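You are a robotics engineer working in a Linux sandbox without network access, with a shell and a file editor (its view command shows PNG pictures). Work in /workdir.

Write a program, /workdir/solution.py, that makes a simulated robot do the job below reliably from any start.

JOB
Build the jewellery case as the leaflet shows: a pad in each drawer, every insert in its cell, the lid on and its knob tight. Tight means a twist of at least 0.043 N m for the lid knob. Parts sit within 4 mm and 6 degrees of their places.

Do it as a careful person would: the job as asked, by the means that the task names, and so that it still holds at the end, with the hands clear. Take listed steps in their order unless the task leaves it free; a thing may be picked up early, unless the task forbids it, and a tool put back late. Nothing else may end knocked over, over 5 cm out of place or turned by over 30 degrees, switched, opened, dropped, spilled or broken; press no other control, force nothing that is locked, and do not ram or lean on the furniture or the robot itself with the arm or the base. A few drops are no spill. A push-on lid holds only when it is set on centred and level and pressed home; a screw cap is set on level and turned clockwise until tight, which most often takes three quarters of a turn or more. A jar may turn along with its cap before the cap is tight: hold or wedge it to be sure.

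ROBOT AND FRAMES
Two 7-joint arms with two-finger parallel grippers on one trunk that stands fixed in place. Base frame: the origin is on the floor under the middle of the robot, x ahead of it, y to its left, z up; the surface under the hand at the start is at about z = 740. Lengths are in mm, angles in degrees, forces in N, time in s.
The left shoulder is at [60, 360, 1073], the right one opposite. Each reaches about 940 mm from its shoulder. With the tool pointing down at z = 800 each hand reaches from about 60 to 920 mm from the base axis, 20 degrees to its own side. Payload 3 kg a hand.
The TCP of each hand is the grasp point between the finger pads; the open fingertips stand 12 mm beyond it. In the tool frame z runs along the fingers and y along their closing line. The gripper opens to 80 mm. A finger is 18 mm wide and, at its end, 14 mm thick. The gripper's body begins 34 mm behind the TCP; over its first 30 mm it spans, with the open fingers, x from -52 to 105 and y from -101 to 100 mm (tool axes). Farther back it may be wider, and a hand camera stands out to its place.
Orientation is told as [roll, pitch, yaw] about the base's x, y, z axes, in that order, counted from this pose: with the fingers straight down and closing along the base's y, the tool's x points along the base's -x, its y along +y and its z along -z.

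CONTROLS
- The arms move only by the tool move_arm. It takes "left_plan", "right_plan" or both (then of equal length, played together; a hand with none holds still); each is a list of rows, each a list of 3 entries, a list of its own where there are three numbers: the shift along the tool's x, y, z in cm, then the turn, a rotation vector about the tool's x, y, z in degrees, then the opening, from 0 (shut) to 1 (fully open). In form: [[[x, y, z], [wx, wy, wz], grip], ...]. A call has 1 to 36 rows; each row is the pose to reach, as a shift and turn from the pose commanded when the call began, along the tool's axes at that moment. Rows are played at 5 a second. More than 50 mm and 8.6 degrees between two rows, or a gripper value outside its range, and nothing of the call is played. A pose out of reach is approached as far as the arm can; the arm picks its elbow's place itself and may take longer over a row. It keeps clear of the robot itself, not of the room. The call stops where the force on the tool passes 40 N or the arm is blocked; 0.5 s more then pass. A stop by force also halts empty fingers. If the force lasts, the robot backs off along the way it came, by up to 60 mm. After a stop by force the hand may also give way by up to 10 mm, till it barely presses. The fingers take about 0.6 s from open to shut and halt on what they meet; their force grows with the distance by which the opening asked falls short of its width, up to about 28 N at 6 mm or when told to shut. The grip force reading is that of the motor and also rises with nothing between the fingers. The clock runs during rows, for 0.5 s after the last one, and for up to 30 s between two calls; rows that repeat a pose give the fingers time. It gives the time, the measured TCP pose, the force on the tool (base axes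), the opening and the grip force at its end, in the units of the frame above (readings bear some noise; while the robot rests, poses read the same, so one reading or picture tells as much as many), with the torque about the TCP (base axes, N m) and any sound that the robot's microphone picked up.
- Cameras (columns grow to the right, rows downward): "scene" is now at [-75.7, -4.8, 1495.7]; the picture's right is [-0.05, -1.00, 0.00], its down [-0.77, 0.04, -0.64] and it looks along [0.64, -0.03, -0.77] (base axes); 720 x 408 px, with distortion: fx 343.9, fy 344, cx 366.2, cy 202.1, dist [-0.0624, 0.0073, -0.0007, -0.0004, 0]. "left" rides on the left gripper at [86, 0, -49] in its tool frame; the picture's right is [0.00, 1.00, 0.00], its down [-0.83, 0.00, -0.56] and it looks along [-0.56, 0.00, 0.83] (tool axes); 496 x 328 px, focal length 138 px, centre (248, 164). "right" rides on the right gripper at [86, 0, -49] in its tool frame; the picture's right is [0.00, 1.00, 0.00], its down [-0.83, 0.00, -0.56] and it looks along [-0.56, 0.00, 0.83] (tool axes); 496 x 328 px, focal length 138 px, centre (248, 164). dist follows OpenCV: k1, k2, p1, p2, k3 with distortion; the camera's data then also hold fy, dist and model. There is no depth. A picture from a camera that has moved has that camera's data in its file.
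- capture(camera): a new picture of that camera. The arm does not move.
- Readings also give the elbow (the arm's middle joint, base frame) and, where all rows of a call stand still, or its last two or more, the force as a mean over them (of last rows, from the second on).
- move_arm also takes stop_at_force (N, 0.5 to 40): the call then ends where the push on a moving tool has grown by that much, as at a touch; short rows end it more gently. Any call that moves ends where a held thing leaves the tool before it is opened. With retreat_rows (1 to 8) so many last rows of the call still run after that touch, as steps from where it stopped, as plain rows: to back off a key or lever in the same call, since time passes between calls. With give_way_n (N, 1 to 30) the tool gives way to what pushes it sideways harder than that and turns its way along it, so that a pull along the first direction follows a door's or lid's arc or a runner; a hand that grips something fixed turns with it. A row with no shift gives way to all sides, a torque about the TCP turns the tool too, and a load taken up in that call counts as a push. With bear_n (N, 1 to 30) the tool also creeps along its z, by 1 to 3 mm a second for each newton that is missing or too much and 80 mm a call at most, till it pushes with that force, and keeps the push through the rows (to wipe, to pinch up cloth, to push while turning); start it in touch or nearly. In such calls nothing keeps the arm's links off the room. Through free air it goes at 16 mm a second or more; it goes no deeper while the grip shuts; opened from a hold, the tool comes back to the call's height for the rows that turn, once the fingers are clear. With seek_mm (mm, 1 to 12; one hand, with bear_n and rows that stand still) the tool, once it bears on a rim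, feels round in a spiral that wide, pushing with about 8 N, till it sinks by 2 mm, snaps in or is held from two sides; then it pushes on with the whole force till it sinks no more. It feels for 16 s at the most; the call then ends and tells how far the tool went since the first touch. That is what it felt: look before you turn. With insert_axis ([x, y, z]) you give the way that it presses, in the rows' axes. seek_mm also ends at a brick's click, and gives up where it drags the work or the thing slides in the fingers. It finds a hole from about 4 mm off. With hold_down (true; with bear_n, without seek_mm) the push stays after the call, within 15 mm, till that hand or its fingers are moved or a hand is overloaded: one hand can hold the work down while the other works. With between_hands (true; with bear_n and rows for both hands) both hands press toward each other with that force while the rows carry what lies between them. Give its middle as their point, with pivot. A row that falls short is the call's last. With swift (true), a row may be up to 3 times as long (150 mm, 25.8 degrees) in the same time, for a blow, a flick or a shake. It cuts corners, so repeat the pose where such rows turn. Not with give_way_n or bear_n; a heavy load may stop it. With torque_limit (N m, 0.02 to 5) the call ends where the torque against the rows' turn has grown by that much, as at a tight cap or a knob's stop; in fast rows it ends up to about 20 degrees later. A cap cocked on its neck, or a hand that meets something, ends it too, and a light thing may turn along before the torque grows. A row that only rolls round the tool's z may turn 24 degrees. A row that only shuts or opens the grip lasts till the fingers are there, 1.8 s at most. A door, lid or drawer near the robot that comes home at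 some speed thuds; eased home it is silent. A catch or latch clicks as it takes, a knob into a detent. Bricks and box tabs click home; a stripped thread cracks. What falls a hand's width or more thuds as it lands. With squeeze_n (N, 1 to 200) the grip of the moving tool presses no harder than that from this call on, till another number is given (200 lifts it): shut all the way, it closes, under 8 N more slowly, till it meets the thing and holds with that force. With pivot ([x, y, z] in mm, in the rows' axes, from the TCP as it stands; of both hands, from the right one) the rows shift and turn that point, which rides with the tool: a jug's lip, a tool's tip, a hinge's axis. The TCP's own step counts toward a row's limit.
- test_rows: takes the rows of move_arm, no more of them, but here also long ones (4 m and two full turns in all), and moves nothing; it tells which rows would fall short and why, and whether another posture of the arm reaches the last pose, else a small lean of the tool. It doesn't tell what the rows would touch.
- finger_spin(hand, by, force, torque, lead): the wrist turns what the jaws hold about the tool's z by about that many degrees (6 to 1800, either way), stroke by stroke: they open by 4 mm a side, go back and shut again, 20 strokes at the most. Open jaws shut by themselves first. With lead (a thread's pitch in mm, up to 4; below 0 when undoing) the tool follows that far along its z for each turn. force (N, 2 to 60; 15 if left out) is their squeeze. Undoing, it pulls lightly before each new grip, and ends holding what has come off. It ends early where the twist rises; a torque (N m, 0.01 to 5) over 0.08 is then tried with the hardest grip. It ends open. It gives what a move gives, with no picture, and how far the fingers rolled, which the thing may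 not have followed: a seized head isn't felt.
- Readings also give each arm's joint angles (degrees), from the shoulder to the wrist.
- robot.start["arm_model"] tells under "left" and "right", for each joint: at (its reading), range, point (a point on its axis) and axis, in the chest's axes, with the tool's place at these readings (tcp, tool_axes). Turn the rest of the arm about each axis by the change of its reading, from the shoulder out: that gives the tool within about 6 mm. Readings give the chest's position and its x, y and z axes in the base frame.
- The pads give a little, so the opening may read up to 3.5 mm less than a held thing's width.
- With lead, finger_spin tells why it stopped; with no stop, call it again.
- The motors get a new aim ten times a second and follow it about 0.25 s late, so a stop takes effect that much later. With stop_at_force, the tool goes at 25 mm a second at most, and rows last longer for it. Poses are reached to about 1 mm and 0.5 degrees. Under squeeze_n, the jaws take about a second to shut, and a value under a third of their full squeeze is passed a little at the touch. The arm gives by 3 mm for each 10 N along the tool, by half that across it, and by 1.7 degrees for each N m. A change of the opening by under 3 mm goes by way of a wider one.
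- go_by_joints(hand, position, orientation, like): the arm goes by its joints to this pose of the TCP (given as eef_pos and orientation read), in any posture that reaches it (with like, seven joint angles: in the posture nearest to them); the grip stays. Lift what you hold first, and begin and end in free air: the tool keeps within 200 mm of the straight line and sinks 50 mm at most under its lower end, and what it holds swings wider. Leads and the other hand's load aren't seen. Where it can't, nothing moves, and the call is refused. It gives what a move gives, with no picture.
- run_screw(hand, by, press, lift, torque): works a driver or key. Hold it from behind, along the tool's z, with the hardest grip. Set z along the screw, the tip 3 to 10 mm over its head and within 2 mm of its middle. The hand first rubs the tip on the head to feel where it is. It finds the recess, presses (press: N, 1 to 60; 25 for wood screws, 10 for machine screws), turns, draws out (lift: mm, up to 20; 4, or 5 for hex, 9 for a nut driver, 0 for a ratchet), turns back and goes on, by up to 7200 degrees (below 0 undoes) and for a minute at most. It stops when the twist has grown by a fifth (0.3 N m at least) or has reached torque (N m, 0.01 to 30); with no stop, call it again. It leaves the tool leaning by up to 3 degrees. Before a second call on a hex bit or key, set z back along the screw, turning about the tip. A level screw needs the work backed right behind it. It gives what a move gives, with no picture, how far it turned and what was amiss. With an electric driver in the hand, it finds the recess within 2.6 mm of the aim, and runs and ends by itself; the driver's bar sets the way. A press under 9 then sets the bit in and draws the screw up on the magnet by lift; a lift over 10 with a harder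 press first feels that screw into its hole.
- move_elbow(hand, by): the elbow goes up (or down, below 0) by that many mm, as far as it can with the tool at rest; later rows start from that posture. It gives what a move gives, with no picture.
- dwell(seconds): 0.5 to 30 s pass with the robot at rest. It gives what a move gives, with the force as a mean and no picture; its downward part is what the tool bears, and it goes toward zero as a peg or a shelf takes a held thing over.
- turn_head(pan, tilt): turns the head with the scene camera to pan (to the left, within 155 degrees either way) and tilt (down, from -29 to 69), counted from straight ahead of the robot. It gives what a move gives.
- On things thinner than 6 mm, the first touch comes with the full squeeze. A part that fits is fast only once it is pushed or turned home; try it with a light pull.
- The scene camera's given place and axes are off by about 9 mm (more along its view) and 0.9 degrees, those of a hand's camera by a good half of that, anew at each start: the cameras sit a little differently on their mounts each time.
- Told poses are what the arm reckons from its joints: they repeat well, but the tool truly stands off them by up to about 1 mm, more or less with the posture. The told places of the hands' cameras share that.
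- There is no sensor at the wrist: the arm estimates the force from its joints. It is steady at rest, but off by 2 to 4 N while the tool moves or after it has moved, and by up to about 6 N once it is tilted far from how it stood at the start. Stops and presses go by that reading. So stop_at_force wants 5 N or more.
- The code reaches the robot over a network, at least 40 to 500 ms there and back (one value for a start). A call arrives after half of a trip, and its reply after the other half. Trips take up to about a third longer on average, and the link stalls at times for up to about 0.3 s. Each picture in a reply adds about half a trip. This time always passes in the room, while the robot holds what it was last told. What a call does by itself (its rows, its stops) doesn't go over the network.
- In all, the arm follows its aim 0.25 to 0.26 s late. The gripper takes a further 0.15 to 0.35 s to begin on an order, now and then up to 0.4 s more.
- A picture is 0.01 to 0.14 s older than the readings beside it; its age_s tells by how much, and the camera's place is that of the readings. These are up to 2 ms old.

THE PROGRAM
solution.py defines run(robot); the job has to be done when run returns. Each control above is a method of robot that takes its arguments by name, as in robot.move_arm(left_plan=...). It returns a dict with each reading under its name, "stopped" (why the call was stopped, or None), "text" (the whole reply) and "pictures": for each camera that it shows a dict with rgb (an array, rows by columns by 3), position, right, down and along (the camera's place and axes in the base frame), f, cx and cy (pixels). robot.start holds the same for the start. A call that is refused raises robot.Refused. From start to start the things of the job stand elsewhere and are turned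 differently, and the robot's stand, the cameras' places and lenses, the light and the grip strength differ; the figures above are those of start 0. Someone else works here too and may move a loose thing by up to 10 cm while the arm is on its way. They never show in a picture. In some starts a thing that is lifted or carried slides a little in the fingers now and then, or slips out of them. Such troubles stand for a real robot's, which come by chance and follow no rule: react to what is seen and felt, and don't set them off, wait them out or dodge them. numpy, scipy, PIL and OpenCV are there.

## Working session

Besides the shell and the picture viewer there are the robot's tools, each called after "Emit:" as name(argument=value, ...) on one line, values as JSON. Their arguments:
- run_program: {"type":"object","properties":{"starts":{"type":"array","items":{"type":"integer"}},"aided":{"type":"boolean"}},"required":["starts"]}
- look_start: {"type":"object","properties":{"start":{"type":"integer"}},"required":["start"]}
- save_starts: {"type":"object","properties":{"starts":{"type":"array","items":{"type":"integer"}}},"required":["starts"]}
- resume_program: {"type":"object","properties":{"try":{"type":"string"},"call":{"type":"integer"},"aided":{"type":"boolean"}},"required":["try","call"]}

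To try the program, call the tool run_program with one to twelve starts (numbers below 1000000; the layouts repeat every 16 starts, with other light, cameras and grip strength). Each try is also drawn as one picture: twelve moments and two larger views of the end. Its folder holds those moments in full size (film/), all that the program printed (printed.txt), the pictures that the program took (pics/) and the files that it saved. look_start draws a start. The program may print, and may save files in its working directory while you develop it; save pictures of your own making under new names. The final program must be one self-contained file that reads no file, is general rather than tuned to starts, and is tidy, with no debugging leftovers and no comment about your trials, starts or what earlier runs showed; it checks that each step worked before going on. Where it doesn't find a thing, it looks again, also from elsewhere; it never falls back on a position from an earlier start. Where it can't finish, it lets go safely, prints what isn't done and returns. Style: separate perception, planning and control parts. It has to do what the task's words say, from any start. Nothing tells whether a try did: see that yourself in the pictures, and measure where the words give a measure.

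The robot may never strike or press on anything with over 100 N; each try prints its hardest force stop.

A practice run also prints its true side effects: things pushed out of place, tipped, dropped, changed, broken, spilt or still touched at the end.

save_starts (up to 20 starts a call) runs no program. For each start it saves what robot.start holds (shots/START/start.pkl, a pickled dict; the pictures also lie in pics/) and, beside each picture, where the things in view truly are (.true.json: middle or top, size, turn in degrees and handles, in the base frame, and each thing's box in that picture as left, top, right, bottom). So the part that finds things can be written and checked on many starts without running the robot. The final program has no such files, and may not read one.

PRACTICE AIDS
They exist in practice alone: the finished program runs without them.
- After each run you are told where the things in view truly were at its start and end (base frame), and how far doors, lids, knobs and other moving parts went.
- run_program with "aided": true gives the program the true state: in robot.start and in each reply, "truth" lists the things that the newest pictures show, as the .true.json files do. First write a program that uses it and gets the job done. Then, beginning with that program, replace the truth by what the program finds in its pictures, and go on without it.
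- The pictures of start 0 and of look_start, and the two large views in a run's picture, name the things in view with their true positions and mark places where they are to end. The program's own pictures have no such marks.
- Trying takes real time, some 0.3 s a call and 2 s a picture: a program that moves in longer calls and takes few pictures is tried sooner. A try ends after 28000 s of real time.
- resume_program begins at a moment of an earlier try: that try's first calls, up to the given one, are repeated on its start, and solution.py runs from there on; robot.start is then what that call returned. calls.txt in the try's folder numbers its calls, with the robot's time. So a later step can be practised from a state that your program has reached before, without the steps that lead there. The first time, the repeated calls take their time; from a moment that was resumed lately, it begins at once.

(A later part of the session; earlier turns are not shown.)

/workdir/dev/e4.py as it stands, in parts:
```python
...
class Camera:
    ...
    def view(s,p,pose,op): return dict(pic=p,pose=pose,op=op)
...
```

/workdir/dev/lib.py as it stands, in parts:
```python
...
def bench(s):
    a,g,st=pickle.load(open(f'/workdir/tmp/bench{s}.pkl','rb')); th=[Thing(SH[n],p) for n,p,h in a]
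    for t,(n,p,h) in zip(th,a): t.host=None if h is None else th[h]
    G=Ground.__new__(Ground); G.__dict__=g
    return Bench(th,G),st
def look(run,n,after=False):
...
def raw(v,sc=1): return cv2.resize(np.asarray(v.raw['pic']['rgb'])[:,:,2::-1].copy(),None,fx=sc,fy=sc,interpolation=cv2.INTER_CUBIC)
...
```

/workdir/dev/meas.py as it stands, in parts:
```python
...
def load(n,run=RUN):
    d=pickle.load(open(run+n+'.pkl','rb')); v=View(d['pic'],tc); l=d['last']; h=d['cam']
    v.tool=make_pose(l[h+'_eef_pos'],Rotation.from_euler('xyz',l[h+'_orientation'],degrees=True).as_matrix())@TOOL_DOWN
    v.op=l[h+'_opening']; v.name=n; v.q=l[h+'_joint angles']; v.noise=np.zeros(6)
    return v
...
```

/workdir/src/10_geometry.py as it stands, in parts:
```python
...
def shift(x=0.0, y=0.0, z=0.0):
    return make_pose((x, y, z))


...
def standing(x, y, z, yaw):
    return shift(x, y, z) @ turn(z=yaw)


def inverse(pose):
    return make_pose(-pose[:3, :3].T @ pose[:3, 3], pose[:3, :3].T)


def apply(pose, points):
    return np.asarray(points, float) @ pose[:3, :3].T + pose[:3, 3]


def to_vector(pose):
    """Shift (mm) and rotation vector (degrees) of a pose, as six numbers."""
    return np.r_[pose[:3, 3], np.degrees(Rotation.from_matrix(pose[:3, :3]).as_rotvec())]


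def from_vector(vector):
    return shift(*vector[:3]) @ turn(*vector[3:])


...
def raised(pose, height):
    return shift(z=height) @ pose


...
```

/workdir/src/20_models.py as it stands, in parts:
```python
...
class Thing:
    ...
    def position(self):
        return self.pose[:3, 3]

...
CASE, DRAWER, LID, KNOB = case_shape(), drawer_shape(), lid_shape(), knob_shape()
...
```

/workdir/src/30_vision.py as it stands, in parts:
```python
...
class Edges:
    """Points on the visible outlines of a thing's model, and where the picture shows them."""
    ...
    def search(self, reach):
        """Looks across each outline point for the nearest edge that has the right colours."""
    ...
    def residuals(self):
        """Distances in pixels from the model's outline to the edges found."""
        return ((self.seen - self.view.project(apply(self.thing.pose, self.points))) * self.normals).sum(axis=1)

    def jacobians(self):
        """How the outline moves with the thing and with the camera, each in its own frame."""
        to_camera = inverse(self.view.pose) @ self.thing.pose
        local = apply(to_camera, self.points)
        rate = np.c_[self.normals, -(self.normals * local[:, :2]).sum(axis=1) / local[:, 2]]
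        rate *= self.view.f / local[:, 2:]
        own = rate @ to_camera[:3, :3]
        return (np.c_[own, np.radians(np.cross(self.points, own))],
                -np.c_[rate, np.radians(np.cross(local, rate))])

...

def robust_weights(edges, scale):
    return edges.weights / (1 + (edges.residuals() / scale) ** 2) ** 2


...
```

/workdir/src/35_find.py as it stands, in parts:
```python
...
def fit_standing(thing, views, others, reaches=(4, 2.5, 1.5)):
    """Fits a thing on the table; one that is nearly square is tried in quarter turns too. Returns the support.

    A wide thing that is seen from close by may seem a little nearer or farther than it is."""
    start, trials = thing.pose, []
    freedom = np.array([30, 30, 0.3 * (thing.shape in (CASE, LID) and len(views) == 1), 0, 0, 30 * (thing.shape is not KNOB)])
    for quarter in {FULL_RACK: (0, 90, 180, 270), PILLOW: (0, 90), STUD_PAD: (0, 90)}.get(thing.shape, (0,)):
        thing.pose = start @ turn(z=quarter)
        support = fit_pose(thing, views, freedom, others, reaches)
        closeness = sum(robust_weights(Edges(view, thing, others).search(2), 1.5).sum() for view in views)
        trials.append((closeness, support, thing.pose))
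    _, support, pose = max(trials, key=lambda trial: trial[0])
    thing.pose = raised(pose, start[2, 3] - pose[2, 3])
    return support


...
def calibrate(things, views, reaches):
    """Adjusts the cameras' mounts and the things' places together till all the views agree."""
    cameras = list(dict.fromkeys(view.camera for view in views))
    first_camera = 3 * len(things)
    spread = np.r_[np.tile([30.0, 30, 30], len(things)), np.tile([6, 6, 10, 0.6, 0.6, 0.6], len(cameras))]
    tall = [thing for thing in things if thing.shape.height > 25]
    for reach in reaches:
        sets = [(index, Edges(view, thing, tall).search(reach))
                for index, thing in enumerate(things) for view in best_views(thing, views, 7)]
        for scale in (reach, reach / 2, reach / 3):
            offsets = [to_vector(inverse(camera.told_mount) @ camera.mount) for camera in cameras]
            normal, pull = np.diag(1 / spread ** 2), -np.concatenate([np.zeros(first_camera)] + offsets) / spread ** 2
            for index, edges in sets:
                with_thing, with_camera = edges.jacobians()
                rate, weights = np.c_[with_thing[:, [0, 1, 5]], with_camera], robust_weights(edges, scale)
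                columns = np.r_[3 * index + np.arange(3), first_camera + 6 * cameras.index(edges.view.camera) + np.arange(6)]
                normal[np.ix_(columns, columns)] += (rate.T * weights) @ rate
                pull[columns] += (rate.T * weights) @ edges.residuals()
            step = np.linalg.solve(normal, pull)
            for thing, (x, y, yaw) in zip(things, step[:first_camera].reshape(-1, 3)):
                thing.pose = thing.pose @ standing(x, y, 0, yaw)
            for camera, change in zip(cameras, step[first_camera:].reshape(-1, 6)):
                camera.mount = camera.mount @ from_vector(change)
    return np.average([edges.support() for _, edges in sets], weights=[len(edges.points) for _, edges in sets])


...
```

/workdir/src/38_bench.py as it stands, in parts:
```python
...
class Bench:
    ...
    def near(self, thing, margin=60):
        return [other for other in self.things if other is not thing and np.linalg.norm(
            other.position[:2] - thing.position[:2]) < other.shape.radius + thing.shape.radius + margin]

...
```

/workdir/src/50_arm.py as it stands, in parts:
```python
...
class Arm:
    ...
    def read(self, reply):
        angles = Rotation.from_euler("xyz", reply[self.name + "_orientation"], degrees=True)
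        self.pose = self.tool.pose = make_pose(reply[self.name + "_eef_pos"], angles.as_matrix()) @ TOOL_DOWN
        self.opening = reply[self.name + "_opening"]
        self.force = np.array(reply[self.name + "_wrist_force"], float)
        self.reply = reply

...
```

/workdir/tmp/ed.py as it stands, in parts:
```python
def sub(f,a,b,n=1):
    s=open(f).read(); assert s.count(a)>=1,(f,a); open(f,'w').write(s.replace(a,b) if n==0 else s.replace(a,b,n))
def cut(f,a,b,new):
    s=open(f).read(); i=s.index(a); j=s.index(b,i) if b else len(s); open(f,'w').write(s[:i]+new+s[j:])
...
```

```bash
cd /workdir && cat src/60_build.py; cat dev/debug.py
```

```text
SURVEY = [(600, 200, 960, 70, -10), (620, 130, 1020, 0, 15), (620, 400, 1020, 0, 15), (600, 250, 960, -90, 0), (600, 230, 960, -180, 10)]
STRAIGHT_DOWN = (80, 50, 25, 0)
TIGHT = 0.07      # N m; the job asks for 0.043


class Builder:
    """Does the steps of the job."""

    def __init__(self, robot):
        self.robot, self.bench = robot, Bench()
        self.arms = [Arm(robot, name, self.bench) for name in ("left", "right")]
        self.planner = Planner(self.bench, self.arms)
        self.case, self.places = None, []

    # ------------------------------------------------------------------------------------- moving

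    def park(self, arm):
        if not arm.parked:
            spot = shift(400, arm.reach.side * 540, 1050)
            yaw = tool_yaw(arm.aim) - arm.reach.bearing(arm.aim) + arm.reach.bearing(spot)
            self.travel(arm, tool_pose(spot[:3, 3], yaw), parking=True)
            arm.parked = True

    def travel(self, arm, goal, grip=None, parking=False, rest=0):
        """Takes the tool to the goal over everything on the table."""
        for other in self.arms:
            if other is not arm and not parking:
                self.park(other)
        arm.parked = False
        for _ in range(3):
            level = self.planner.cruise(arm, goal, arm.load) if self.bench.ground else 0
            way = [raised(pose, level - pose[2, 3]) for pose in (arm.aim, goal) if pose[2, 3] < level - 0.5]
            if arm.go(*way, goal, grip=grip, rest=rest):
                return
            note("travel failed", gap(goal, arm.pose), arm.reply["stopped"])
        raise Trouble(f"the {arm.name} arm didn't get there")

    # ------------------------------------------------------------------------------------ looking

    def survey(self):
        views = []
        for arm in self.arms:
            for x, y, z, yaw, pitch in SURVEY:
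                self.travel(arm, tool_pose((x, arm.reach.side * y, z), arm.reach.side * yaw, pitch), FULL_OPENING, rest=3)
                views.append(arm.look())
        missing = self.bench.take_stock(views)
        if missing:
            raise Trouble("not found: " + ", ".join(shape.name for shape in missing))
        self.case = self.bench.all(CASE)[0]
        for side in (1, -1):
            if not face_case(self.case, views):
                views += self.side_view(side)
        face_case(self.case, views)
        self.places = leaflet_places(self.case, self.bench.all(DRAWER), self.bench.all(LID)[0])

    def side_view(self, side):
        """A slanting view of one of the case's long sides, if an arm can get one."""
        space, points = Space(self.bench), hand_points(FULL_OPENING)
        for distance, yaw, arm in itertools.product((90, 50), (0, 45, -45), self.arms):
            tool = self.case.pose @ tool_pose((0, side * (55 + distance), 130), yaw - side * 90)
            if arm.reach.cost(tool) < np.inf and space.clearance(apply(tool, points)) > 15:
                self.travel(arm, tool, rest=3)
                return [arm.look()]
        return []

    def look_down(self, arm, tool, top, grip=None, backs=(50, 25, 0)):
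        self.travel(arm, self.planner.lookout(arm, tool, top, backs), grip, rest=3)
        return arm.look()

    def locate(self, arm, thing, view):
        """Measures a thing on the table anew. If it isn't there, it searches round about and returns False."""
        if self.bench.measure_standing(thing, view):
            self.bench.keep_track(view, thing)
            return True
        views, vantages = [view], self.planner.vantages(arm, thing.position)
        while not self.bench.search(thing, views):
            if not vantages:
                raise Trouble(f"the {thing.shape.name} is nowhere to be seen")
            self.travel(arm, vantages.pop(0), rest=3)
            views.append(arm.look())
        return False

    # ------------------------------------------------------------------------------------ handling

    def pick(self, plan):
        """Picks the thing up. False if it turns out to stand otherwise than planned for."""
        arm, thing, grasp = plan.arm, plan.thing, plan.grasp
        expected, top = thing.pose, thing.position[2] + thing.shape.height
        view = self.look_down(arm, grasp.on(thing), top, max(grasp.opening, 40), STRAIGHT_DOWN[thing.shape is not PILLOW:])
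        if thing.host is not None:
            self.bench.measure(thing.host, view, ON_TABLE)
            self.bench.measure(thing, view, (2, 1, 0, 0.5, 0, 1))
        elif not self.locate(arm, thing, view):
            return False
        distance, angle = gap(expected, thing.pose)
        if distance > 6 or angle > 8 or thing.shape is PILLOW and self.bench.lengthwise[thing] < 1.2:
            return False
        goal = grasp.on(thing)
        above = raised(goal, thing.shape.height - grasp.tips + 6)
        self.travel(arm, above, grasp.opening, rest=1)
        if arm.feel(goal[:3, 3] - arm.pose[:3, 3], 8, 5) < 2.5:
            arm.set_grip(0, SQUEEZE.get(thing.shape, 200))
            if thing.shape is PILLOW:
                arm.play([arm.aim] * 6)
            note("grip", thing, arm.opening, grasp.width, arm.reply[arm.name + "_gripper_force"])
            least = grasp.width / 2 if thing.shape is PILLOW else max(grasp.width - 4, 0.4)
            if least < arm.opening < grasp.width + 2:
                offset = to_vector(inverse(goal) @ arm.pose) * (1, 0, 1, 0, 1, 0)
                thing.host, thing.seat = arm.tool, inverse(grasp.pose @ from_vector(offset))
                arm.load, arm.held_opening = thing, arm.opening
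                return True
            arm.set_grip(max(grasp.opening, arm.opening + 5))
        note("pick failed")
        arm.go(above)
        return False

    def let_go(self, arm, host, width):
        thing, arm.load = arm.load, None
        thing.ride(host)
        arm.set_grip(width + 7)

    def stand(self, plan):
        """Stands the held thing on the table."""
        arm, thing = plan.arm, plan.thing
        goal = plan.goal @ inverse(thing.seat)
        self.travel(arm, raised(goal, 10))
        arm.feel(-10.3 * UP)
        self.let_go(arm, None, plan.grasp.width + 2)
        thing.pose = plan.goal
        arm.go(raised(arm.aim, thing.shape.height - plan.grasp.tips + 12))

    def set_down(self, plan):
        """Stands the held thing on a free spot near by."""
        plan = self.planner.set_down(plan, self.reserved())
        if plan is None:
            raise Trouble("there is no room to set a part down")
        self.stand(plan)

    def drag(self, plan):
        arm, thing = plan.arm, plan.thing
        start = thing.pose
        self.locate(arm, thing, self.look_down(arm, plan.grasp.on(thing), TABLE_Z + thing.shape.height, 0))
        if gap(start, thing.pose)[0] > 6:
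            return
        self.travel(arm, raised(plan.grasp.on(thing), 6))
        arm.feel(-9 * UP, 5, 2)
        move = make_pose(plan.goal[:3, 3] - thing.position)
        arm.play(arm.reach.leg(arm.aim, move @ arm.aim, 8), bear_n=5)
        note("drag", arm.pose[:3, 3], arm.force, arm.reply["stopped"])
        thing.pose = move @ thing.pose
        arm.go(raised(arm.aim, 15))

    def move_aside(self, thing, reserved, onward):
        for _ in range(6):
            plan = self.planner.move_aside(thing, reserved, onward)
            note("aside", thing, plan and (plan.cost, plan.arm.name, plan.goal[:2, 3]))
            if plan is None:
                plan = self.planner.drag(thing)
                if plan is None:
                    break
                self.drag(plan)
            elif self.pick(plan):
                return self.stand(plan)
        raise Trouble(f"the {thing.shape.name} can't be moved")

    # ------------------------------------------------------------------------------------ fitting

    def sight(self, plan, place):
        """Looks at the place from above with the part in the hand. False if the plan doesn't hold any more."""
        arm, host = plan.arm, place.host
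        base, before = host.host or host, host.pose
        tool = host.pose @ place.way(plan.grasp, plan.goal)[0] @ plan.grasp.pose
        view = self.look_down(arm, tool, host.position[2] + place.rim, backs=STRAIGHT_DOWN[place.shape is not ROLL:])
        if base is not host:
            self.bench.measure(host, view, (10, 10, 0.3, 0, 0, 10))
        elif not self.locate(arm, host, view) or gap(before, host.pose)[0] > 10:
            return False
        if place.shape is ROLL:
            for other in self.places:
                if other.part is not None and other.shape is ROLL:
                    self.bench.measure(other.part, view, (1, 3, 0, 0, 0, 2), (4, 2.5, 1.5))
        if place.shape is not PILLOW:
            self.bench.measure_held(plan.thing, view)
        return True

    def line_up(self, plan, place):
        """Holds the part just outside its place, corrected by a look at both from close by."""
        arm, thing, host = plan.arm, plan.thing, place.host
        entry, inside = place.way(plan.grasp, plan.goal)[:2]
        move = (host.pose @ inside - host.pose @ entry)[:3, 3]
        run_up = -12 * move / np.linalg.norm(move)
        self.travel(arm, make_pose(run_up) @ host.pose @ entry @ inverse(thing.seat))
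        if place.shape is not DRAWER:
            arm.go(host.pose @ entry @ inverse(thing.seat), step=10, rest=3)
            view = arm.look()
            self.bench.measure(host, view, (1, 1, 0.03, 0, 0, 0.5), (4, 2.5, 1.5))
            if place.shape is not PILLOW:
                self.bench.measure_held(thing, view)
        arm.arrive(host.pose @ entry @ inverse(thing.seat), run_up, apply(thing.seat, thing.shape.vertices))

    def lower_in(self, plan, place):
        """Lowers the part into its place, feeling round if it meets the rim. True if it got in."""
        arm, thing, host = plan.arm, plan.thing, place.host
        _, inside, release = (host.pose @ pose for pose in place.way(plan.grasp, plan.goal))

        def short():
            return thing.position[2] - inside[2, 3]

        arm.feel(-(short() + (0 if place.shape in DROPPED_IN else 3)) * UP, 7, 2.5)
        if short() > 2 and place.shape is not ROLL:
            arm.press(8, seek_mm=2.5)
        note("short", short())
        if short() > 2:
            return False
        if place.off_wall:
            start, move = arm.pose, (release - inside)[:3, 3]
            for _ in range(2):
                rest = move * (1 - (arm.pose - start)[:3, 3] @ move / (move @ move))
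                arm.go(make_pose(rest) @ arm.aim, rest=2)
                note("sideways", move, (arm.pose - start)[:3, 3])
        return True

    def press_down(self, arm, thing, rim):
        """Presses on a part with the shut fingertips. Returns by how much it stands too high."""
        top = thing.position[2] + thing.shape.height
        arm.go(raised(arm.aim, rim + thing.shape.height + 4 + TIP - arm.aim[2, 3]))
        arm.set_grip(0)
        for _ in range(2):
            arm.feel((top + TIP - 3 - arm.pose[2, 3]) * UP, 7, 3)
            excess = arm.pose[2, 3] - TIP - top
            if excess < 1.5:
                break
        note("excess", thing, excess)
        arm.go(raised(arm.aim, rim + 20 + TIP - arm.aim[2, 3]))
        return excess

    def fit_insert(self, plan, place):
        arm, thing = plan.arm, plan.thing
        if not self.lower_in(plan, place):
            return False
        self.let_go(arm, place.host, plan.grasp.width)
        thing.seat = plan.goal
        if place.shape in DROPPED_IN:
            self.press_down(arm, thing, place.host.position[2] + place.rim)
        return True

    def fit_drawer(self, plan, place):
        arm, drawer, case = plan.arm, plan.thing, place.host
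        way = [case.pose @ pose @ inverse(drawer.seat) for pose in place.way(plan.grasp, plan.goal)]
        rows = [between(a, b, k / count) for a, b, count in zip(way, way[1:], (3, 2, 5, 10)) for k in range(1, count + 1)]
        arm.play([arm.aim @ inverse(way[0]) @ row for row in rows], stop_at_force=10)
        note("drawer in", (inverse(case.pose) @ drawer.pose)[:3, 3], arm.force, arm.reply["stopped"])
        self.let_go(arm, None, plan.grasp.width)
        arm.go(raised(arm.aim, 22))
        for _ in range(4):
            out = self.drawer_out(arm, drawer, place)
            if out < 1.5 or out > DRAWER_SIZE[1] - 15:
                break
            self.push_drawer(arm, drawer, out)
        if out < 3:
            drawer.host, drawer.seat = case, place.seat
        return out < 3

    def drawer_out(self, arm, drawer, place):
        """Looks by how much a drawer stands out of its bay."""
        case = place.host
        drawer.pose = standing(*drawer.position[:2], TABLE_Z + BAY_FLOOR, yaw_of(drawer.pose))
        front = drawer.pose @ tool_pose((0, 20 - DRAWER_SIZE[1] / 2, 0), 90)
        view = self.look_down(arm, front, TABLE_Z + CASE_SIZE[2] - 25, 60, (25, 0))
        self.locate(arm, case, view)
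        aside, out = ((inverse(case.pose) @ drawer.pose - place.seat)[:2, 3]) * (1, -1)
        note("out", aside, out)
        if out > DRAWER_SIZE[1] - 15 or abs(aside) > 12:
            drawer.pose = raised(drawer.pose, -BAY_FLOOR)
            return np.inf
        drawer.pose = case.pose @ shift(y=-out) @ place.seat
        self.bench.measure(drawer, view, (0.3, 5, 0, 0, 0, 0.1))
        return (place.seat - inverse(case.pose) @ drawer.pose)[1, 3]

    def push_drawer(self, arm, drawer, distance):
        """Pushes on the drawer's front, over its knob, with the shut fingertips."""
        touch = drawer.pose @ tool_pose((0, -DRAWER_SIZE[1] / 2 - 10.6, 23 + TIP), 90, -8)
        inward = drawer.pose[:3, 1]
        self.travel(arm, raised(make_pose(-10 * inward) @ touch, 15), 0, rest=2)
        arm.feel(-15 * UP, 7, 5)
        short = arm.feel((10 + distance + 2) * inward, 10, 5)
        drawer.pose = make_pose((distance + 2 - short) * inward) @ drawer.pose
        arm.go(make_pose(-12 * inward) @ arm.aim)

    def fit_lid(self, plan, place):
        arm, lid = plan.arm, plan.thing
        if not self.lower_in(plan, place):
            return False
        arm.press(15)
        note("lid", (inverse(place.host.pose) @ lid.pose)[:3, 3])
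        self.let_go(arm, place.host, plan.grasp.width)
        lid.seat = plan.goal
        return True

    def fit_knob(self, plan, place):
        arm, knob = plan.arm, plan.thing
        if not self.lower_in(plan, place):
            return False
        centre = arm.pose[:3, 3]
        knob.host, knob.seat, arm.load = place.host, plan.goal, None
        for _ in range(8):
            tight = arm.spin(360, TIGHT)
            arm.go(make_pose(centre, arm.aim[:3, :3]), rest=2)
            if tight and arm.spin(90, TIGHT):
                break
        knob.seat = shift(z=KNOB_HOME)
        self.press_down(arm, knob, knob.position[2])
        return True

    def put_in(self, plan, place):
        """Takes the held part to its place. False if it had to be set down instead."""
        arm, thing = plan.arm, plan.thing
        fit = {DRAWER: self.fit_drawer, LID: self.fit_lid, KNOB: self.fit_knob}.get(place.shape, self.fit_insert)
        for _ in range(1 if place.shape is ROLL else 3):
            if arm.load is not None and self.sight(plan, place):
                self.line_up(plan, place)
                if fit(plan, place):
                    place.part = thing
                    arm.go(raised(arm.aim, 30))
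                    return snapshot(self, arm, place)
        if arm.load is not None:
            self.set_down(plan)

    # ------------------------------------------------------------------------------------- the job

    def open_places(self):
        return [place for place in self.places if place.part is None]

    def needs_lane(self):
        return any(place.shape is DRAWER for place in self.open_places())

    def reserved(self, site=None):
        """The room that must stay free round the case."""
        site = self.case.pose if site is None else site
        return [Thing(CASE_ROOM, site)] + [Thing(LANE, site)] * self.needs_lane()

    def set_up_case(self):
        case, places = self.case, self.open_places()
        site = self.planner.site(case, places, self.needs_lane())
        if site is None:
            raise Trouble("there is no room for the case")
        stays = gap(site, case.pose)[0] < 1
        for thing in self.planner.in_the_way(case, site, self.needs_lane()):
            def onward():
                start, case.pose = case.pose, site
                place = next(place for place in places if place.shape is thing.shape)
                plan = self.planner.direct(thing, place)
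                case.pose = start
                return plan
            self.move_aside(thing, self.reserved(site), onward)
        while not stays:
            plan = self.planner.put_down(self.planner.picks(case, MOVING_GRASPS[CASE]), site, Space(self.bench, [case]))
            if self.pick(plan):
                return self.stand(plan)

    def fill(self, place):
        spare = [thing for thing in self.bench.all(place.shape) if thing.host is None or thing.host.shape is RACK]
        plan = cheapest(filter(None, (self.planner.direct(thing, place) for thing in spare)))
        note("fill", place.name, plan and (plan.cost, plan.arm.name, plan.thing.position))
        if plan is None:
            self.move_aside(spare[0], self.reserved(), lambda: self.planner.direct(spare[0], place))
        elif self.pick(plan):
            self.put_in(plan, place)

    def find_dropped(self):
        for arm in self.arms:
            if arm.load is not None:
                thing, arm.load = arm.load, None
                thing.ride(None)
                note("DROPPED", thing, thing.position)
                thing.pose = standing(*thing.position[:2], TABLE_Z, yaw_of(thing.pose))
                self.locate(arm, thing, self.look_down(arm, arm.aim, TABLE_Z + 70, 60))

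    def build(self):
        if self.case is None:
            self.survey()
            checkpoint(self)
        sited, tries = any(place.part for place in self.places), collections.Counter()
        while self.open_places():
            place = self.open_places()[0]
            tries[place] += 1
            if tries[place] > 10:
                raise Trouble(f"{place.name} doesn't go in")
            try:
                if not sited:
                    self.set_up_case()
                    sited = True
                else:
                    self.fill(place)
            except Dropped:
                self.find_dropped()
            checkpoint(self)
        for arm in self.arms:
            self.park(arm)


def run(robot):
    Builder(robot).build()


# ---- development only
import pickle, os, sys, types, io, time, traceback
np.set_printoptions(precision=2, suppress=True, linewidth=200)
_S = dict(calls=0, t=0, looks=0, bench=None)
_log = open("log.txt", "w")
_SHAPES = {s.name: s for s in (CASE, LID, KNOB, FULL_RACK, DRAWER, PAD, ROLL, STUD_PAD, PILLOW, RACK, LONG_DIVIDER, SHORT_DIVIDER)}


def _fmt(a):
    if isinstance(a, Thing): return a.shape.name
    if isinstance(a, View): return "v%d" % getattr(a, "n", -1)
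    if isinstance(a, (float, np.floating)): return "%.2f" % a
    if isinstance(a, (tuple, list)): return "(" + ",".join(_fmt(b) for b in a) + ")"
    return str(a)


def _told(reply):
    return [l[:230] for l in reply["text"].split("\n") if l and not l.startswith(("left_", "right_", "chest", "head", "t:"))]


def note(*a):
    _log.write("[%d %.0f] " % (_S["calls"], _S["t"]) + " ".join(_fmt(b) for b in a) + "\n"); _log.flush()
    if isinstance(a[-1], View) and hasattr(a[-1], "n"):
        pickle.dump([(t.shape.name, t.pose) for t in _S["bench"].things], open("look%03d.after" % a[-1].n, "wb"))


class _Proxy:
    def __init__(self, robot): self._r, self.start = robot, robot.start
    def __getattr__(self, name):
        def call(**kw):
            reply = getattr(self._r, name)(**kw)
            _S["calls"] += 1; _S["t"] = reply.get("t", _S["t"]); _S["reply"] = reply
            if reply.get("stopped") and name != "finger_spin" and "stop_at_force" not in kw: note("STOPPED", reply["stopped"])
            extra = [l for l in reply["text"].split("\n") if l.lower().startswith(("sound", "heard", "micro"))]
            if extra: note("SOUND", *extra)
            return reply
        return call


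_look = Arm.look
def _dev_look(self):
    view = _look(self); view.n = _S["looks"]; _S["looks"] += 1
    things = [(t.shape.name, t.pose) for t in _S["bench"].things]
    pickle.dump(dict(pic=_S["reply"]["pictures"][self.name], pose=self.pose, op=self.opening, arm=self.name, cam=dict(self.camera.__dict__),
                     things=things, hosts=[None if t.host is None else _S['bench'].things.index(t.host) if t.host in _S['bench'].things else -1 for t in _S['bench'].things], call=_S["calls"], truth=_S["reply"].get("truth")), open("look%03d.pkl" % view.n, "wb"))
    truth = _S["reply"].get("truth")
    if truth and self.load is not None:
        t = self.load; mid = apply(t.pose, (t.shape.vertices.min(axis=0) + t.shape.vertices.max(axis=0)) / 2)
        items = truth["things"] if isinstance(truth, dict) else truth
        best = min((i for i in items if "centre" in i), key=lambda i: np.linalg.norm(mid - i["centre"]))
        if np.linalg.norm(mid - best["centre"]) < 25:
            note("TRUE", best["name"], "tool-axes", (best["centre"] - mid) @ self.pose[:3, :3], "yaw", wrap(best.get("yaw", 0) - yaw_of(t.pose), 90), "tilt", best.get("tilt"))
    return view
Arm.look = _dev_look


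def snapshot(builder, arm, place):
    if place.shape not in (PILLOW, LID, KNOB): return
    note("snapshot", builder.look_down(arm, arm.aim, place.host.position[2] + place.rim, 60, STRAIGHT_DOWN))


class _P(pickle.Pickler):
    def persistent_id(self, o):
        if isinstance(o, _Proxy): return "robot"
        if isinstance(o, Shape) and o.name in _SHAPES: return o.name
        if isinstance(o, type) and globals().get(o.__name__) is o and o.__module__ == __name__: return "class " + o.__name__


def checkpoint(builder):
    note("CHECKPOINT")
    for arm in builder.arms: arm.reply = {k: v for k, v in arm.reply.items() if k != "pictures"}
    _P(open("state%d.pkl" % _S["calls"], "wb")).dump((builder, _S["calls"], _S["looks"]))


def run(robot):
    robot = _Proxy(robot)
    if "arm_model" not in robot.start or robot.start["t"] > 0:
        class U(pickle.Unpickler):
            def persistent_load(self, i): return robot if i == "robot" else globals()[i[6:]] if i.startswith("class ") else _SHAPES[i]
        builder, _S["calls"], _S["looks"] = U(open("/workdir/runs/" + RESUME + ".pkl", "rb")).load()
    else:
        builder = Builder(robot)
    _S["bench"] = builder.bench
    t0 = time.process_time()
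    try:
        globals().get("experiment", Builder.build)(builder)
    except Exception:
        note("EXC", traceback.format_exc()[-900:]); print(traceback.format_exc().strip().split("\n")[-1][-100:])
    note("cpu", time.process_time() - t0)
```

```bash
cd /workdir && cat dev/lib.py; cat tmp/ed.py; cat tmp/ds.py; cat lg.sh; ls runs/015_start7 | head -20; head -5 runs/015_start7/calls.txt; grep -n "STOPPED" -B8 -A3 runs/015_start7/log.txt | cut -c1-170 | head -50
```

```text
import sys,time,glob,json,pickle,os
for f in sorted(glob.glob('/workdir/src/*.py')): exec(compile(open(f).read(),f,'exec'))
exec(open('/workdir/dev/vis.py').read())
def rd(r,n):
    return make_pose(r[n+'_eef_pos'],Rotation.from_euler('xyz',r[n+'_orientation'],degrees=True).as_matrix())@TOOL_DOWN
def survey(s,run='006'):
    d=pickle.load(open(glob.glob(f'/workdir/runs/{run}*_start{s}/survey.pkl')[0],'rb')); st=d['start']
    cams={n:Camera(st['pictures'][n],rd(st,n)) for n in('left','right')}
    vs=[]
    for v in sorted(d['views'],key=lambda v:abs(tool_yaw(v['pose']))+abs(v['pose'][1,3])/100):
        w=View(v['pic'],cams[v['arm']],v['pose'],v['op'],Bench()); w.raw=v; vs.append(w)
    return vs,cams,st
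def truth(s):
    return json.load(open(glob.glob(f'/workdir/shots/{s%16}/pics/*scene.true.json')[0]))['things']
SH={x.name:x for x in(CASE,LID,KNOB,FULL_RACK,DRAWER,PAD,ROLL,STUD_PAD,PILLOW,RACK,LONG_DIVIDER,SHORT_DIVIDER)}
def solved(s):
    vs,cams,st=survey(s); a,b=pickle.load(open(f'/workdir/tmp/found{s}.pkl','rb'))
    for n in cams: cams[n].mount=b[n]
    return vs,cams,st,[Thing(SH[n],p) for n,p in a]
def g8(a,lo=0,hi=1): return cv2.cvtColor((soft(a,lo,hi)*255).astype(np.uint8)[::-1,::-1].copy(),cv2.COLOR_GRAY2BGR)
def note(*a): pass
class FakeArm:
    def __init__(s,st,n): s.name=n; s.reach=Reach(st,n)
def bench(s):
    a,g,st=pickle.load(open(f'/workdir/tmp/bench{s}.pkl','rb')); th=[Thing(SH[n],p) for n,p,h in a]
    for t,(n,p,h) in zip(th,a): t.host=None if h is None else th[h]
    G=Ground.__new__(Ground); G.__dict__=g
    return Bench(th,G),st
def look(run,n,after=False):
    d=pickle.load(open(f'/workdir/runs/{run}/look{n:03d}.pkl','rb'))
    c=Camera.__new__(Camera); c.__dict__=d['cam']
    th=pickle.load(open(f'/workdir/runs/{run}/look{n:03d}.after','rb')) if after else d['things']
    th=[Thing(SH[a],p) for a,p in th]; tool=Thing(hand_shape(80),d['pose'])
    for k,h in enumerate(d.get('hosts',())):
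        if h is not None: th[k].ride(tool if h<0 else th[h])
    b=Bench(th,ground(run)); v=View(d['pic'],c,d['pose'],d['op'],b); v.raw=d; v.bench=b
    return v,th
def raw(v,sc=1): return cv2.resize(np.asarray(v.raw['pic']['rgb'])[:,:,2::-1].copy(),None,fx=sc,fy=sc,interpolation=cv2.INTER_CUBIC)
def survey2(run,n=10):
    "fresh (uncalibrated) survey views of a run"
    cams={}; vs=[]
    for k in range(n):
        d=pickle.load(open(f'/workdir/runs/{run}/look{k:03d}.pkl','rb'))
        if d['arm'] not in cams:
            c=Camera.__new__(Camera); c.told_mount=c.mount=d['cam']['told_mount']; c.table_colour=None; cams[d['arm']]=c
        v=View(d['pic'],cams[d['arm']],d['pose'],d['op'],Bench()); v.raw=d; vs.append(v)
    return vs,cams

class _U(pickle.Unpickler):
    def persistent_load(self,i): return None if i=='robot' else globals()[i[6:]] if i.startswith('class ') else SH[i]
def state(run,call=None):
    fs=sorted(glob.glob(f'/workdir/runs/{run}/state*.pkl'),key=lambda f:int(f.split('state')[1][:-4]))
    return _U(open(fs[0] if call is None else f'/workdir/runs/{run}/state{call}.pkl','rb')).load()[0]
_G={}
def ground(run):
    if run not in _G:
        try: _G[run]=state(run).bench.ground
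        except Exception: _G[run]=None
    return _G[run]
def _told(r): return ''
def checkpoint(b): pass
def sub(f,a,b,n=1):
    s=open(f).read(); assert s.count(a)>=1,(f,a); open(f,'w').write(s.replace(a,b) if n==0 else s.replace(a,b,n))
def cut(f,a,b,new):
    s=open(f).read(); i=s.index(a); j=s.index(b,i) if b else len(s); open(f,'w').write(s[:i]+new+s[j:])
G,M,V,F,B,R,P,A,C=['/workdir/src/'+n+'.py' for n in '10_geometry 20_models 30_vision 35_find 38_bench 40_reach 42_plan 50_arm 60_build'.split()]
D='/workdir/dev/debug.py'
# evaluates fit_standing on saved aided looks: python tmp/ds.py pattern [variant.py]
exec(open('/workdir/dev/lib.py').read())
for f in sys.argv[2:]: exec(open(f).read())
import re
NM={'case':'jewellery case','drawer':'small drawer','lid':'window lid','knob':'lid knob'}
res={}
for d in sorted(glob.glob('runs/'+sys.argv[1])):
    run=d[5:]
    for m in re.finditer(r'standing ([a-z ]+?) ([\d.]+) .* v(\d+)',open(d+'/log.txt').read()):
        name,n=m[1],int(m[3])
        if name not in os.environ.get('K','case,drawer,lid').split(','): continue
        v,th=look(run,n); tr=v.raw['truth']
        if not tr: continue
        tr=tr['things'] if isinstance(tr,dict) else tr
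        t=min([t for t in th if t.shape.name==name and not t.carried],key=lambda t:np.linalg.norm(t.position[:2]-(v.tool[:2,3]+v.pose[:2,3])/2))
        pos=lambda x: apply(x.pose,(0,-5.35 if x.shape is DRAWER else 0,0))[:2]
        c=[q for q in tr if q['name']==NM.get(name,name) and np.linalg.norm(q['centre'][:2]-pos(t))<5]
        if not c: continue
        s=fit_standing(t,[v],v.bench.near(t),(6,3,2,1.5))
        e=pos(t)-c[0]['centre'][:2]; a=-v.tool[:2,0]/np.linalg.norm(v.tool[:2,0])
        res.setdefault(name,[]).append((s,e@a,e[1]*a[0]-e[0]*a[1],wrap(yaw_of(t.pose)-c[0]['yaw'],90),int(run.split('start')[1]),n))
for k,r in res.items():
    r=np.array(r); print(k,len(r),'support pct',np.percentile(r[:,0],[0,5,25,50]),'mean',r[:,1:4].mean(0),'rms',np.sqrt((r[:,1:4]**2).mean(0)),'max',np.abs(r[:,1:4]).max(0))
    print('   worst',[(int(x[4]),int(x[5]),round(x[0],2)) for x in r[np.argsort(r[:,0])[:4]].tolist()],[(int(x[4]),int(x[5])) for x in r[np.argsort(-np.hypot(r[:,1],r[:,2]))[:4]]])
#!/bin/bash
# lg.sh run [from-call] [to-call] [exclude-regex]
awk -v a=${2:-0} -v b=${3:-9999} '{c=substr($1,2)+0; if(substr($1,1,1)=="[" && c>=a && c<=b) print}' /workdir/runs/$1/log.txt | grep -v "CHECKPOINT\|${4:-arrive}" | sed 's/  */ /g; s/\[ /[/g; s/ \]/]/g; s/-0\. /0 /g; s/ 0\. / 0 /g;s/ 0\. / 0 /g; s/^\[\([0-9]*\) [0-9]*\]/\1/' | cut -c1-${W:-150}
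calls.txt
film
film.png
log.txt
look000.pkl
look001.pkl
look002.pkl
look003.pkl
look004.pkl
look005.pkl
look006.pkl
look007.pkl
look008.pkl
look009.pkl
look010.after
look010.pkl
look011.after
look011.pkl
look012.after
look012.pkl
1 2.3 s move_arm
2 6.2 s move_arm
3 6.5 s capture
4 10.5 s move_arm
5 10.9 s capture
195-[246 578] arrive [2.95 0.48 2.32]
196-[247 580] arrive [0.45 0.42 1.21]
197-[248 583] arrive [0.28 0.5  0.65]
198-[249 586] arrive [0.38 0.2  0.41]
199-[250 588] arrive [0.63 0.82 0.6 ]
200-[251 591] feel [ -0.    -0.   -35.83] [  0.7   1.2 -14. ] [3.1 1.5 1. ] True
201-[252 608] press 8 {'seek_mm': 2.5} [555.2  37.4 822. ] [-0.8  6.9 10.4] (left joints allow a turn about the tool's z of: [170.0, -220.0],the left tool went since the 
202-[252 608] short 15.33
203:[253 612] STOPPED stopped in row 12 (left hand): the force on the tool passed its limit at 40 N (the readings are from after the stop); the commanded pose is now the 
204-[253 612] travel failed (17.04,0.77) stopped in row 12 (left hand): the force on the tool passed its limit at 40 N (the readings are from after the stop); the command
205-[254 613] travel failed (16.24,1.14) None
206-[256 616] feel [ -0.   -0.  -10.3] [ 0.6 -0.5 -0.1] [2.2 0.5 3.8] True
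```

```bash
cd /workdir && python - <<'E'
import pickle,numpy as np
np.set_printoptions(precision=2,suppress=True,linewidth=200)
s=pickle.load(open('shots/0/start.pkl','rb'))
for n in ('left','right'):
    m=s['arm_model'][n]
    print(n,{k:np.array(v).tolist() for k,v in m.items()})
E
cat runs/015_start3/printed.txt | tail -8 | cut -c1-400; ls runs/015_start4 | grep -v "look\|state"
```

```text
left {'at': [31.95, -15.85, 8.74, 132.76, 2.73, 62.96, 39.12], 'range': [[-164.0, 164.0], [-99.0, 99.0], [-164.0, 164.0], [6.0, 174.0], [-164.0, 164.0], [-33.0, 179.0], [-209.0, 119.0]], 'point': [[60.0, 360.0, 0.0], [60.0, 360.0, 0.0], [-13.2, 405.7, 304.0], [46.7, 353.5, 326.3], [338.6, 111.0, 225.0], [338.6, 111.0, 225.0], [406.7, 55.4, 117.9]], 'axis': [[0.0, 0.0, -1.0], [0.5292, 0.8485, 0.0], [0.2318, -0.1445, -0.962], [0.647, 0.7613, 0.0415], [-0.6907, 0.5622, 0.4549], [0.6309, 0.7759, -0.001], [0.0008, 0.0006, 1.0]], 'slides': [False, False, False, False, False, False, False], 'tcp': [406.7, 55.4, 17.9], 'tool_axes': [[-1.0, -0.0001, 0.0008], [-0.0001, 1.0, -0.0006], [-0.0008, -0.0006, -1.0]]}
right {'at': [-1.48, -25.55, -0.49, 140.66, -0.24, 64.91, -1.84], 'range': [[-164.0, 164.0], [-99.0, 99.0], [-164.0, 164.0], [6.0, 174.0], [-164.0, 164.0], [-33.0, 179.0], [-209.0, 119.0]], 'point': [[60.0, -360.0, 0.0], [60.0, -360.0, 0.0], [-76.2, -356.5, 285.1], [-1.8, -359.1, 320.7], [380.7, -371.6, 232.4], [380.7, -371.6, 232.4], [468.6, -374.4, 125.3]], 'axis': [[0.0, 0.0, 1.0], [0.0259, 0.9997, 0.0], [-0.4311, 0.0112, 0.9022], [0.0336, 0.9994, 0.0037], [0.905, -0.0288, -0.4245], [0.0318, 0.9995, -0.0001], [-0.0005, -0.0001, -1.0]], 'slides': [False, False, False, False, False, False, False], 'tcp': [468.5, -374.5, 25.3], 'tool_axes': [[-1.0, -0.0002, 0.0005], [-0.0002, 1.0,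 -0.0001], [-0.0005, -0.0001, -1.0]]}
<run_path>.Trouble: the drawer can't be moved
calls.txt
film
film.png
log.txt
pics
printed.txt
solution.py
```

```bash
cd /workdir && cp -r src src_015 && python - <<'E'
exec(open('/workdir/tmp/ed.py').read())
cut(V,'    def jacobians(self):',None,'''    def jacobians(self, about=np.eye(4)):
        """How the outline moves with a frame on the thing and with the camera, each in its own axes."""
        to_camera = inverse(self.view.pose) @ self.thing.pose
        local = apply(to_camera, self.points)
        rate = np.c_[self.normals, -(self.normals * local[:, :2]).sum(axis=1) / local[:, 2]]
        rate *= self.view.f / local[:, 2:]
        own = rate @ (to_camera @ about)[:3, :3]
        return (np.c_[own, np.radians(np.cross(apply(inverse(about), self.points), own))],
                -np.c_[rate, np.radians(np.cross(local, rate))])

    def robust_weights(self, scale):
        return self.weights / (1 + (self.residuals() / scale) ** 2) ** 2


def support(sets, tolerance=1.3):
    """The share of an outline that has edges close by: along the thing or across it, whichever is less."""
    close = np.concatenate([(np.abs(edges.residuals()) < tolerance) & (edges.weights > 0.1) for edges in sets])
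    across = np.concatenate([np.abs(edges.jacobians()[0][:, :2]).argmax(axis=1) for edges in sets])
    if len(close) < 8:
        return 0.0
    return min((close[across == k].sum() + 6 * close.mean()) / ((across == k).sum() + 6) for k in (0, 1))


def fit_pose(thing, views, freedom, others=(), reaches=(6, 4, 2.5, 1.5), about=np.eye(4)):
    """Moves a thing's pose till its outline lies on the edges in the views, and returns the support.

    freedom gives the spread allowed in each of the six coordinates of a frame on the thing."""
    start, prior = thing.pose @ about, 1 / np.maximum(freedom, 1e-3) ** 2
    for reach in reaches:
        sets = [Edges(view, thing, others).search(reach) for view in views]
        for scale in (reach, reach / 2, reach / 3):
            normal, pull = np.diag(prior), -prior * to_vector(inverse(start) @ thing.pose @ about)
            for edges in sets:
                rate, weights = edges.jacobians(about)[0], edges.robust_weights(scale)
                normal = normal + (rate.T * weights) @ rate
                pull = pull + (rate.T * weights) @ edges.residuals()
            thing.pose = thing.pose @ about @ from_vector(np.linalg.solve(normal, pull)) @ inverse(about)
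    return support(sets)
''')
sub(F,'''        support = fit_pose(thing, views, freedom, others, reaches)
        closeness = sum(robust_weights(Edges(view, thing, others).search(2), 1.5).sum() for view in views)
        trials.append((closeness, support, thing.pose))
    _, support, pose = max(trials, key=lambda trial: trial[0])
    thing.pose = raised(pose, start[2, 3] - pose[2, 3])
    return support''','''        share = fit_pose(thing, views, freedom, others, reaches)
        closeness = sum(Edges(view, thing, others).search(2).robust_weights(1.5).sum() for view in views)
        trials.append((closeness, share, thing.pose))
    _, share, pose = max(trials, key=lambda trial: trial[0])
    thing.pose = raised(pose, start[2, 3] - pose[2, 3])
    return share''')
sub(F,'robust_weights(edges, scale)','edges.robust_weights(scale)')
sub(F,'''    return np.average([edges.support() for _, edges in sets], weights=[len(edges.points) for _, edges in sets])
''','')
E
cat > tmp/fs.py <<'E'
# true vs false fit supports
exec(open('/workdir/dev/lib.py').read())
import re
from multiprocessing import Pool
NM={'case':'jewellery case','drawer':'small drawer','lid':'window lid','knob':'lid knob'}
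def one(d):
    run=d[5:]; out=[]; rng=np.random.default_rng(0)
    for m in re.finditer(r'standing ([a-z ]+?) ([\d.]+) .* v(\d+)',open(d+'/log.txt').read()):
        name,n=m[1],int(m[3])
        v,th=look(run,n); tr=v.raw['truth']
        if not tr: continue
        tr=tr['things'] if isinstance(tr,dict) else tr
        t=min([t for t in th if t.shape.name==name and not t.carried],key=lambda t:np.linalg.norm(t.position[:2]-(v.tool[:2,3]+v.pose[:2,3])/2))
        pos=lambda x: apply(x.pose,(0,-5.35 if x.shape is DRAWER else 0,0))[:2]
        c=[q for q in tr if q['name']==NM.get(name,name) and np.linalg.norm(q['centre'][:2]-pos(t))<5]
        if not c: continue
        s=fit_standing(t,[v],v.bench.near(t),(6,3,2,1.5)); p0=t.pose; out.append((name,1,s,run,n))
        for k in range(3):
            d_=rng.uniform(10,70)*rng.choice([-1,1]); 
            t.pose=p0@(shift(d_,0) if k==0 else shift(0,d_) if k==1 else standing(*rng.uniform(-25,25,2),0,rng.uniform(-20,20)))
            s=fit_standing(t,[v],v.bench.near(t),(6,3,2,1.5))
            if np.linalg.norm(t.position-p0[:3,3])>3: out.append((name,0,s,run,n))
    return out
r=sum(Pool(8).map(one,sorted(glob.glob('runs/'+sys.argv[1]))),[])
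for name in sorted({x[0] for x in r}):
    a=[x[2] for x in r if x[0]==name and x[1]]; b=[x[2] for x in r if x[0]==name and not x[1]]
    print(name,len(a),'true',np.percentile(a,[0,5,25,50]).round(2),len(b),'false',np.percentile(b,[50,90,98,100]).round(2))
E
nproc; time python tmp/fs.py '015*'
```

```text
2
case 97 true [0.49 0.62 0.81 0.88] 258 false [0.02 0.11 0.17 0.29]
drawer 61 true [0.58 0.59 0.81 0.88] 161 false [0.03 0.11 0.17 0.39]
drawer pad 38 true [0.83 1.   1.   1.  ] 102 false [0.04 0.16 0.23 0.28]
long divider 9 true [0.5  0.56 0.65 0.7 ] 27 false [0.55 0.92 1.   1.  ]
ring roll 13 true [0.76 0.78 1.   1.  ] 39 false [0.01 0.22 0.39 0.48]
stud pad 3 true [1. 1. 1. 1.] 9 false [0.02 0.07 0.07 0.07]
watch pillow 9 true [0.   0.21 0.56 0.59] 27 false [0.07 0.17 0.19 0.2 ]
real	0m29.420s
user	0m54.430s
sys	0m0.686s
```

```bash
cd /workdir && grep -h "standing watch pillow\|lengthwise" runs/015*/log.txt runs/013*/log.txt | cut -c1-120; cat tmp/ov.py; cat dev/vis.py
```

```text
[374 725] standing watch pillow 0.76 [ 0.36  0.97 -0.    0.   -0.   -0.25] v60
[374 725] lengthwise 2.75
[399 772] standing watch pillow 0.75 [-1.2   0.62 -0.   -0.   -0.    6.26] v64
[399 772] lengthwise 1.25
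[413 821] standing watch pillow 0.66 [ 0.2  -1.25  0.    0.   -0.   -5.32] v69
[413 821] lengthwise 3.00
[434 858] standing watch pillow 0.73 [ 0.71  0.22  0.   -0.    0.   -0.42] v73
[434 858] lengthwise 2.75
[35 99] standing watch pillow 0.86 [-0.71 -1.38  0.    0.   -0.   -0.2 ] v11
[35 99] lengthwise -0.75
[37 103] standing watch pillow 0.98 [ 0.79 -0.15 -0.   -0.   -0.    0.13] v12
[37 103] lengthwise 2.75
[390 816] standing watch pillow 0.48 [-1.52  1.24  0.   -0.   -0.   91.01] v65
[390 816] lengthwise -3.00
[392 818] standing watch pillow 0.57 [-0.65  2.26  0.   -0.   -0.   89.83] v66
[392 818] lengthwise 6.25
[405 843] standing watch pillow 0.00 [0. 0. 0. 0. 0. 0.] v69
[379 714] standing watch pillow 0.65 [-0.56 -0.82  0.   -0.    0.    0.45] v69
[379 714] lengthwise 3.25
[403 758] standing watch pillow 0.60 [ 0.45  0.43 -0.   -0.   -0.    2.79] v73
[403 758] lengthwise 2.00
exec(open('/workdir/dev/lib.py').read())
# ov.py cols run:n[:names] ...
ims=[]
for a in sys.argv[2:]:
    run,n,*names=a.split(':')
    v,th=look(run,int(n),os.path.exists(f'/workdir/runs/{run}/look{int(n):03d}.after'))
    if names:
        near=[t for t in th if np.linalg.norm(t.position[:2]-v.tool[:2,3])<200]
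        sel=[min([t for t in th if t.shape.name.startswith(k.replace('_',' ').rstrip('.')) and (not k.endswith('.') or t.shape.name==k[:-1])],key=lambda t:np.linalg.norm(t.position-v.tool[:3,3])) for k in names[0].split(',')]
        ims.append(overlay(v,sel,near,2,False)[:560,96:896] if not os.environ.get("Z") else overlay(v,sel,near,5,True))
    else: ims.append(raw(v,2)[:560,96:896])
c=int(sys.argv[1]); w=min(800,1920//c); sheet(ims,'/workdir/tmp/o.png',c,w,int(w*.7))
import pickle
np.set_printoptions(precision=2,suppress=True,linewidth=200)
def overlay(view,things,others=(),sc=3,crop=True,reach=2):
    im=np.clip(view.image*140,0,255).astype(np.uint8)[:,:,::-1]
    im=cv2.resize(im,None,fx=sc,fy=sc,interpolation=cv2.INTER_CUBIC); allp=[]
    for t in things:
        e=Edges(view,t,[o for o in list(things)+list(others) if o is not t]).search(reach)
        p=view.project(apply(t.pose,e.points)); r=e.residuals(); allp.append(p)
        for q,rr,w in zip(p,r,e.weights):
            col=(0,255,0) if abs(rr)<0.5 and w>.1 else (0,255,255) if abs(rr)<0.9 and w>.1 else (255,0,255)
            cv2.circle(im,tuple(int(v) for v in np.round(((q+.5)*sc-.5)*16)),16,col,-1,cv2.LINE_AA,4)
    allp=np.concatenate(allp) if allp else np.zeros((0,2))
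    if crop and len(allp):
        a=np.maximum(allp.min(0)-12,0).astype(int)*sc; b=(allp.max(0)+12).astype(int)*sc
        im=im[a[1]:b[1],a[0]:b[0]]
    return im
def sheet(ims,out,cols=3,w=600,h=420):
    M=np.zeros((h*((len(ims)+cols-1)//cols),w*cols,3),np.uint8)
    for k,i in enumerate(ims):
        s=min(w/i.shape[1],h/i.shape[0]); i=cv2.resize(i,(int(i.shape[1]*s),int(i.shape[0]*s)),interpolation=cv2.INTER_AREA if s<1 else cv2.INTER_CUBIC)
        M[k//cols*h:k//cols*h+i.shape[0],k%cols*w:k%cols*w+i.shape[1]]=i
    cv2.imwrite(out,M)
```

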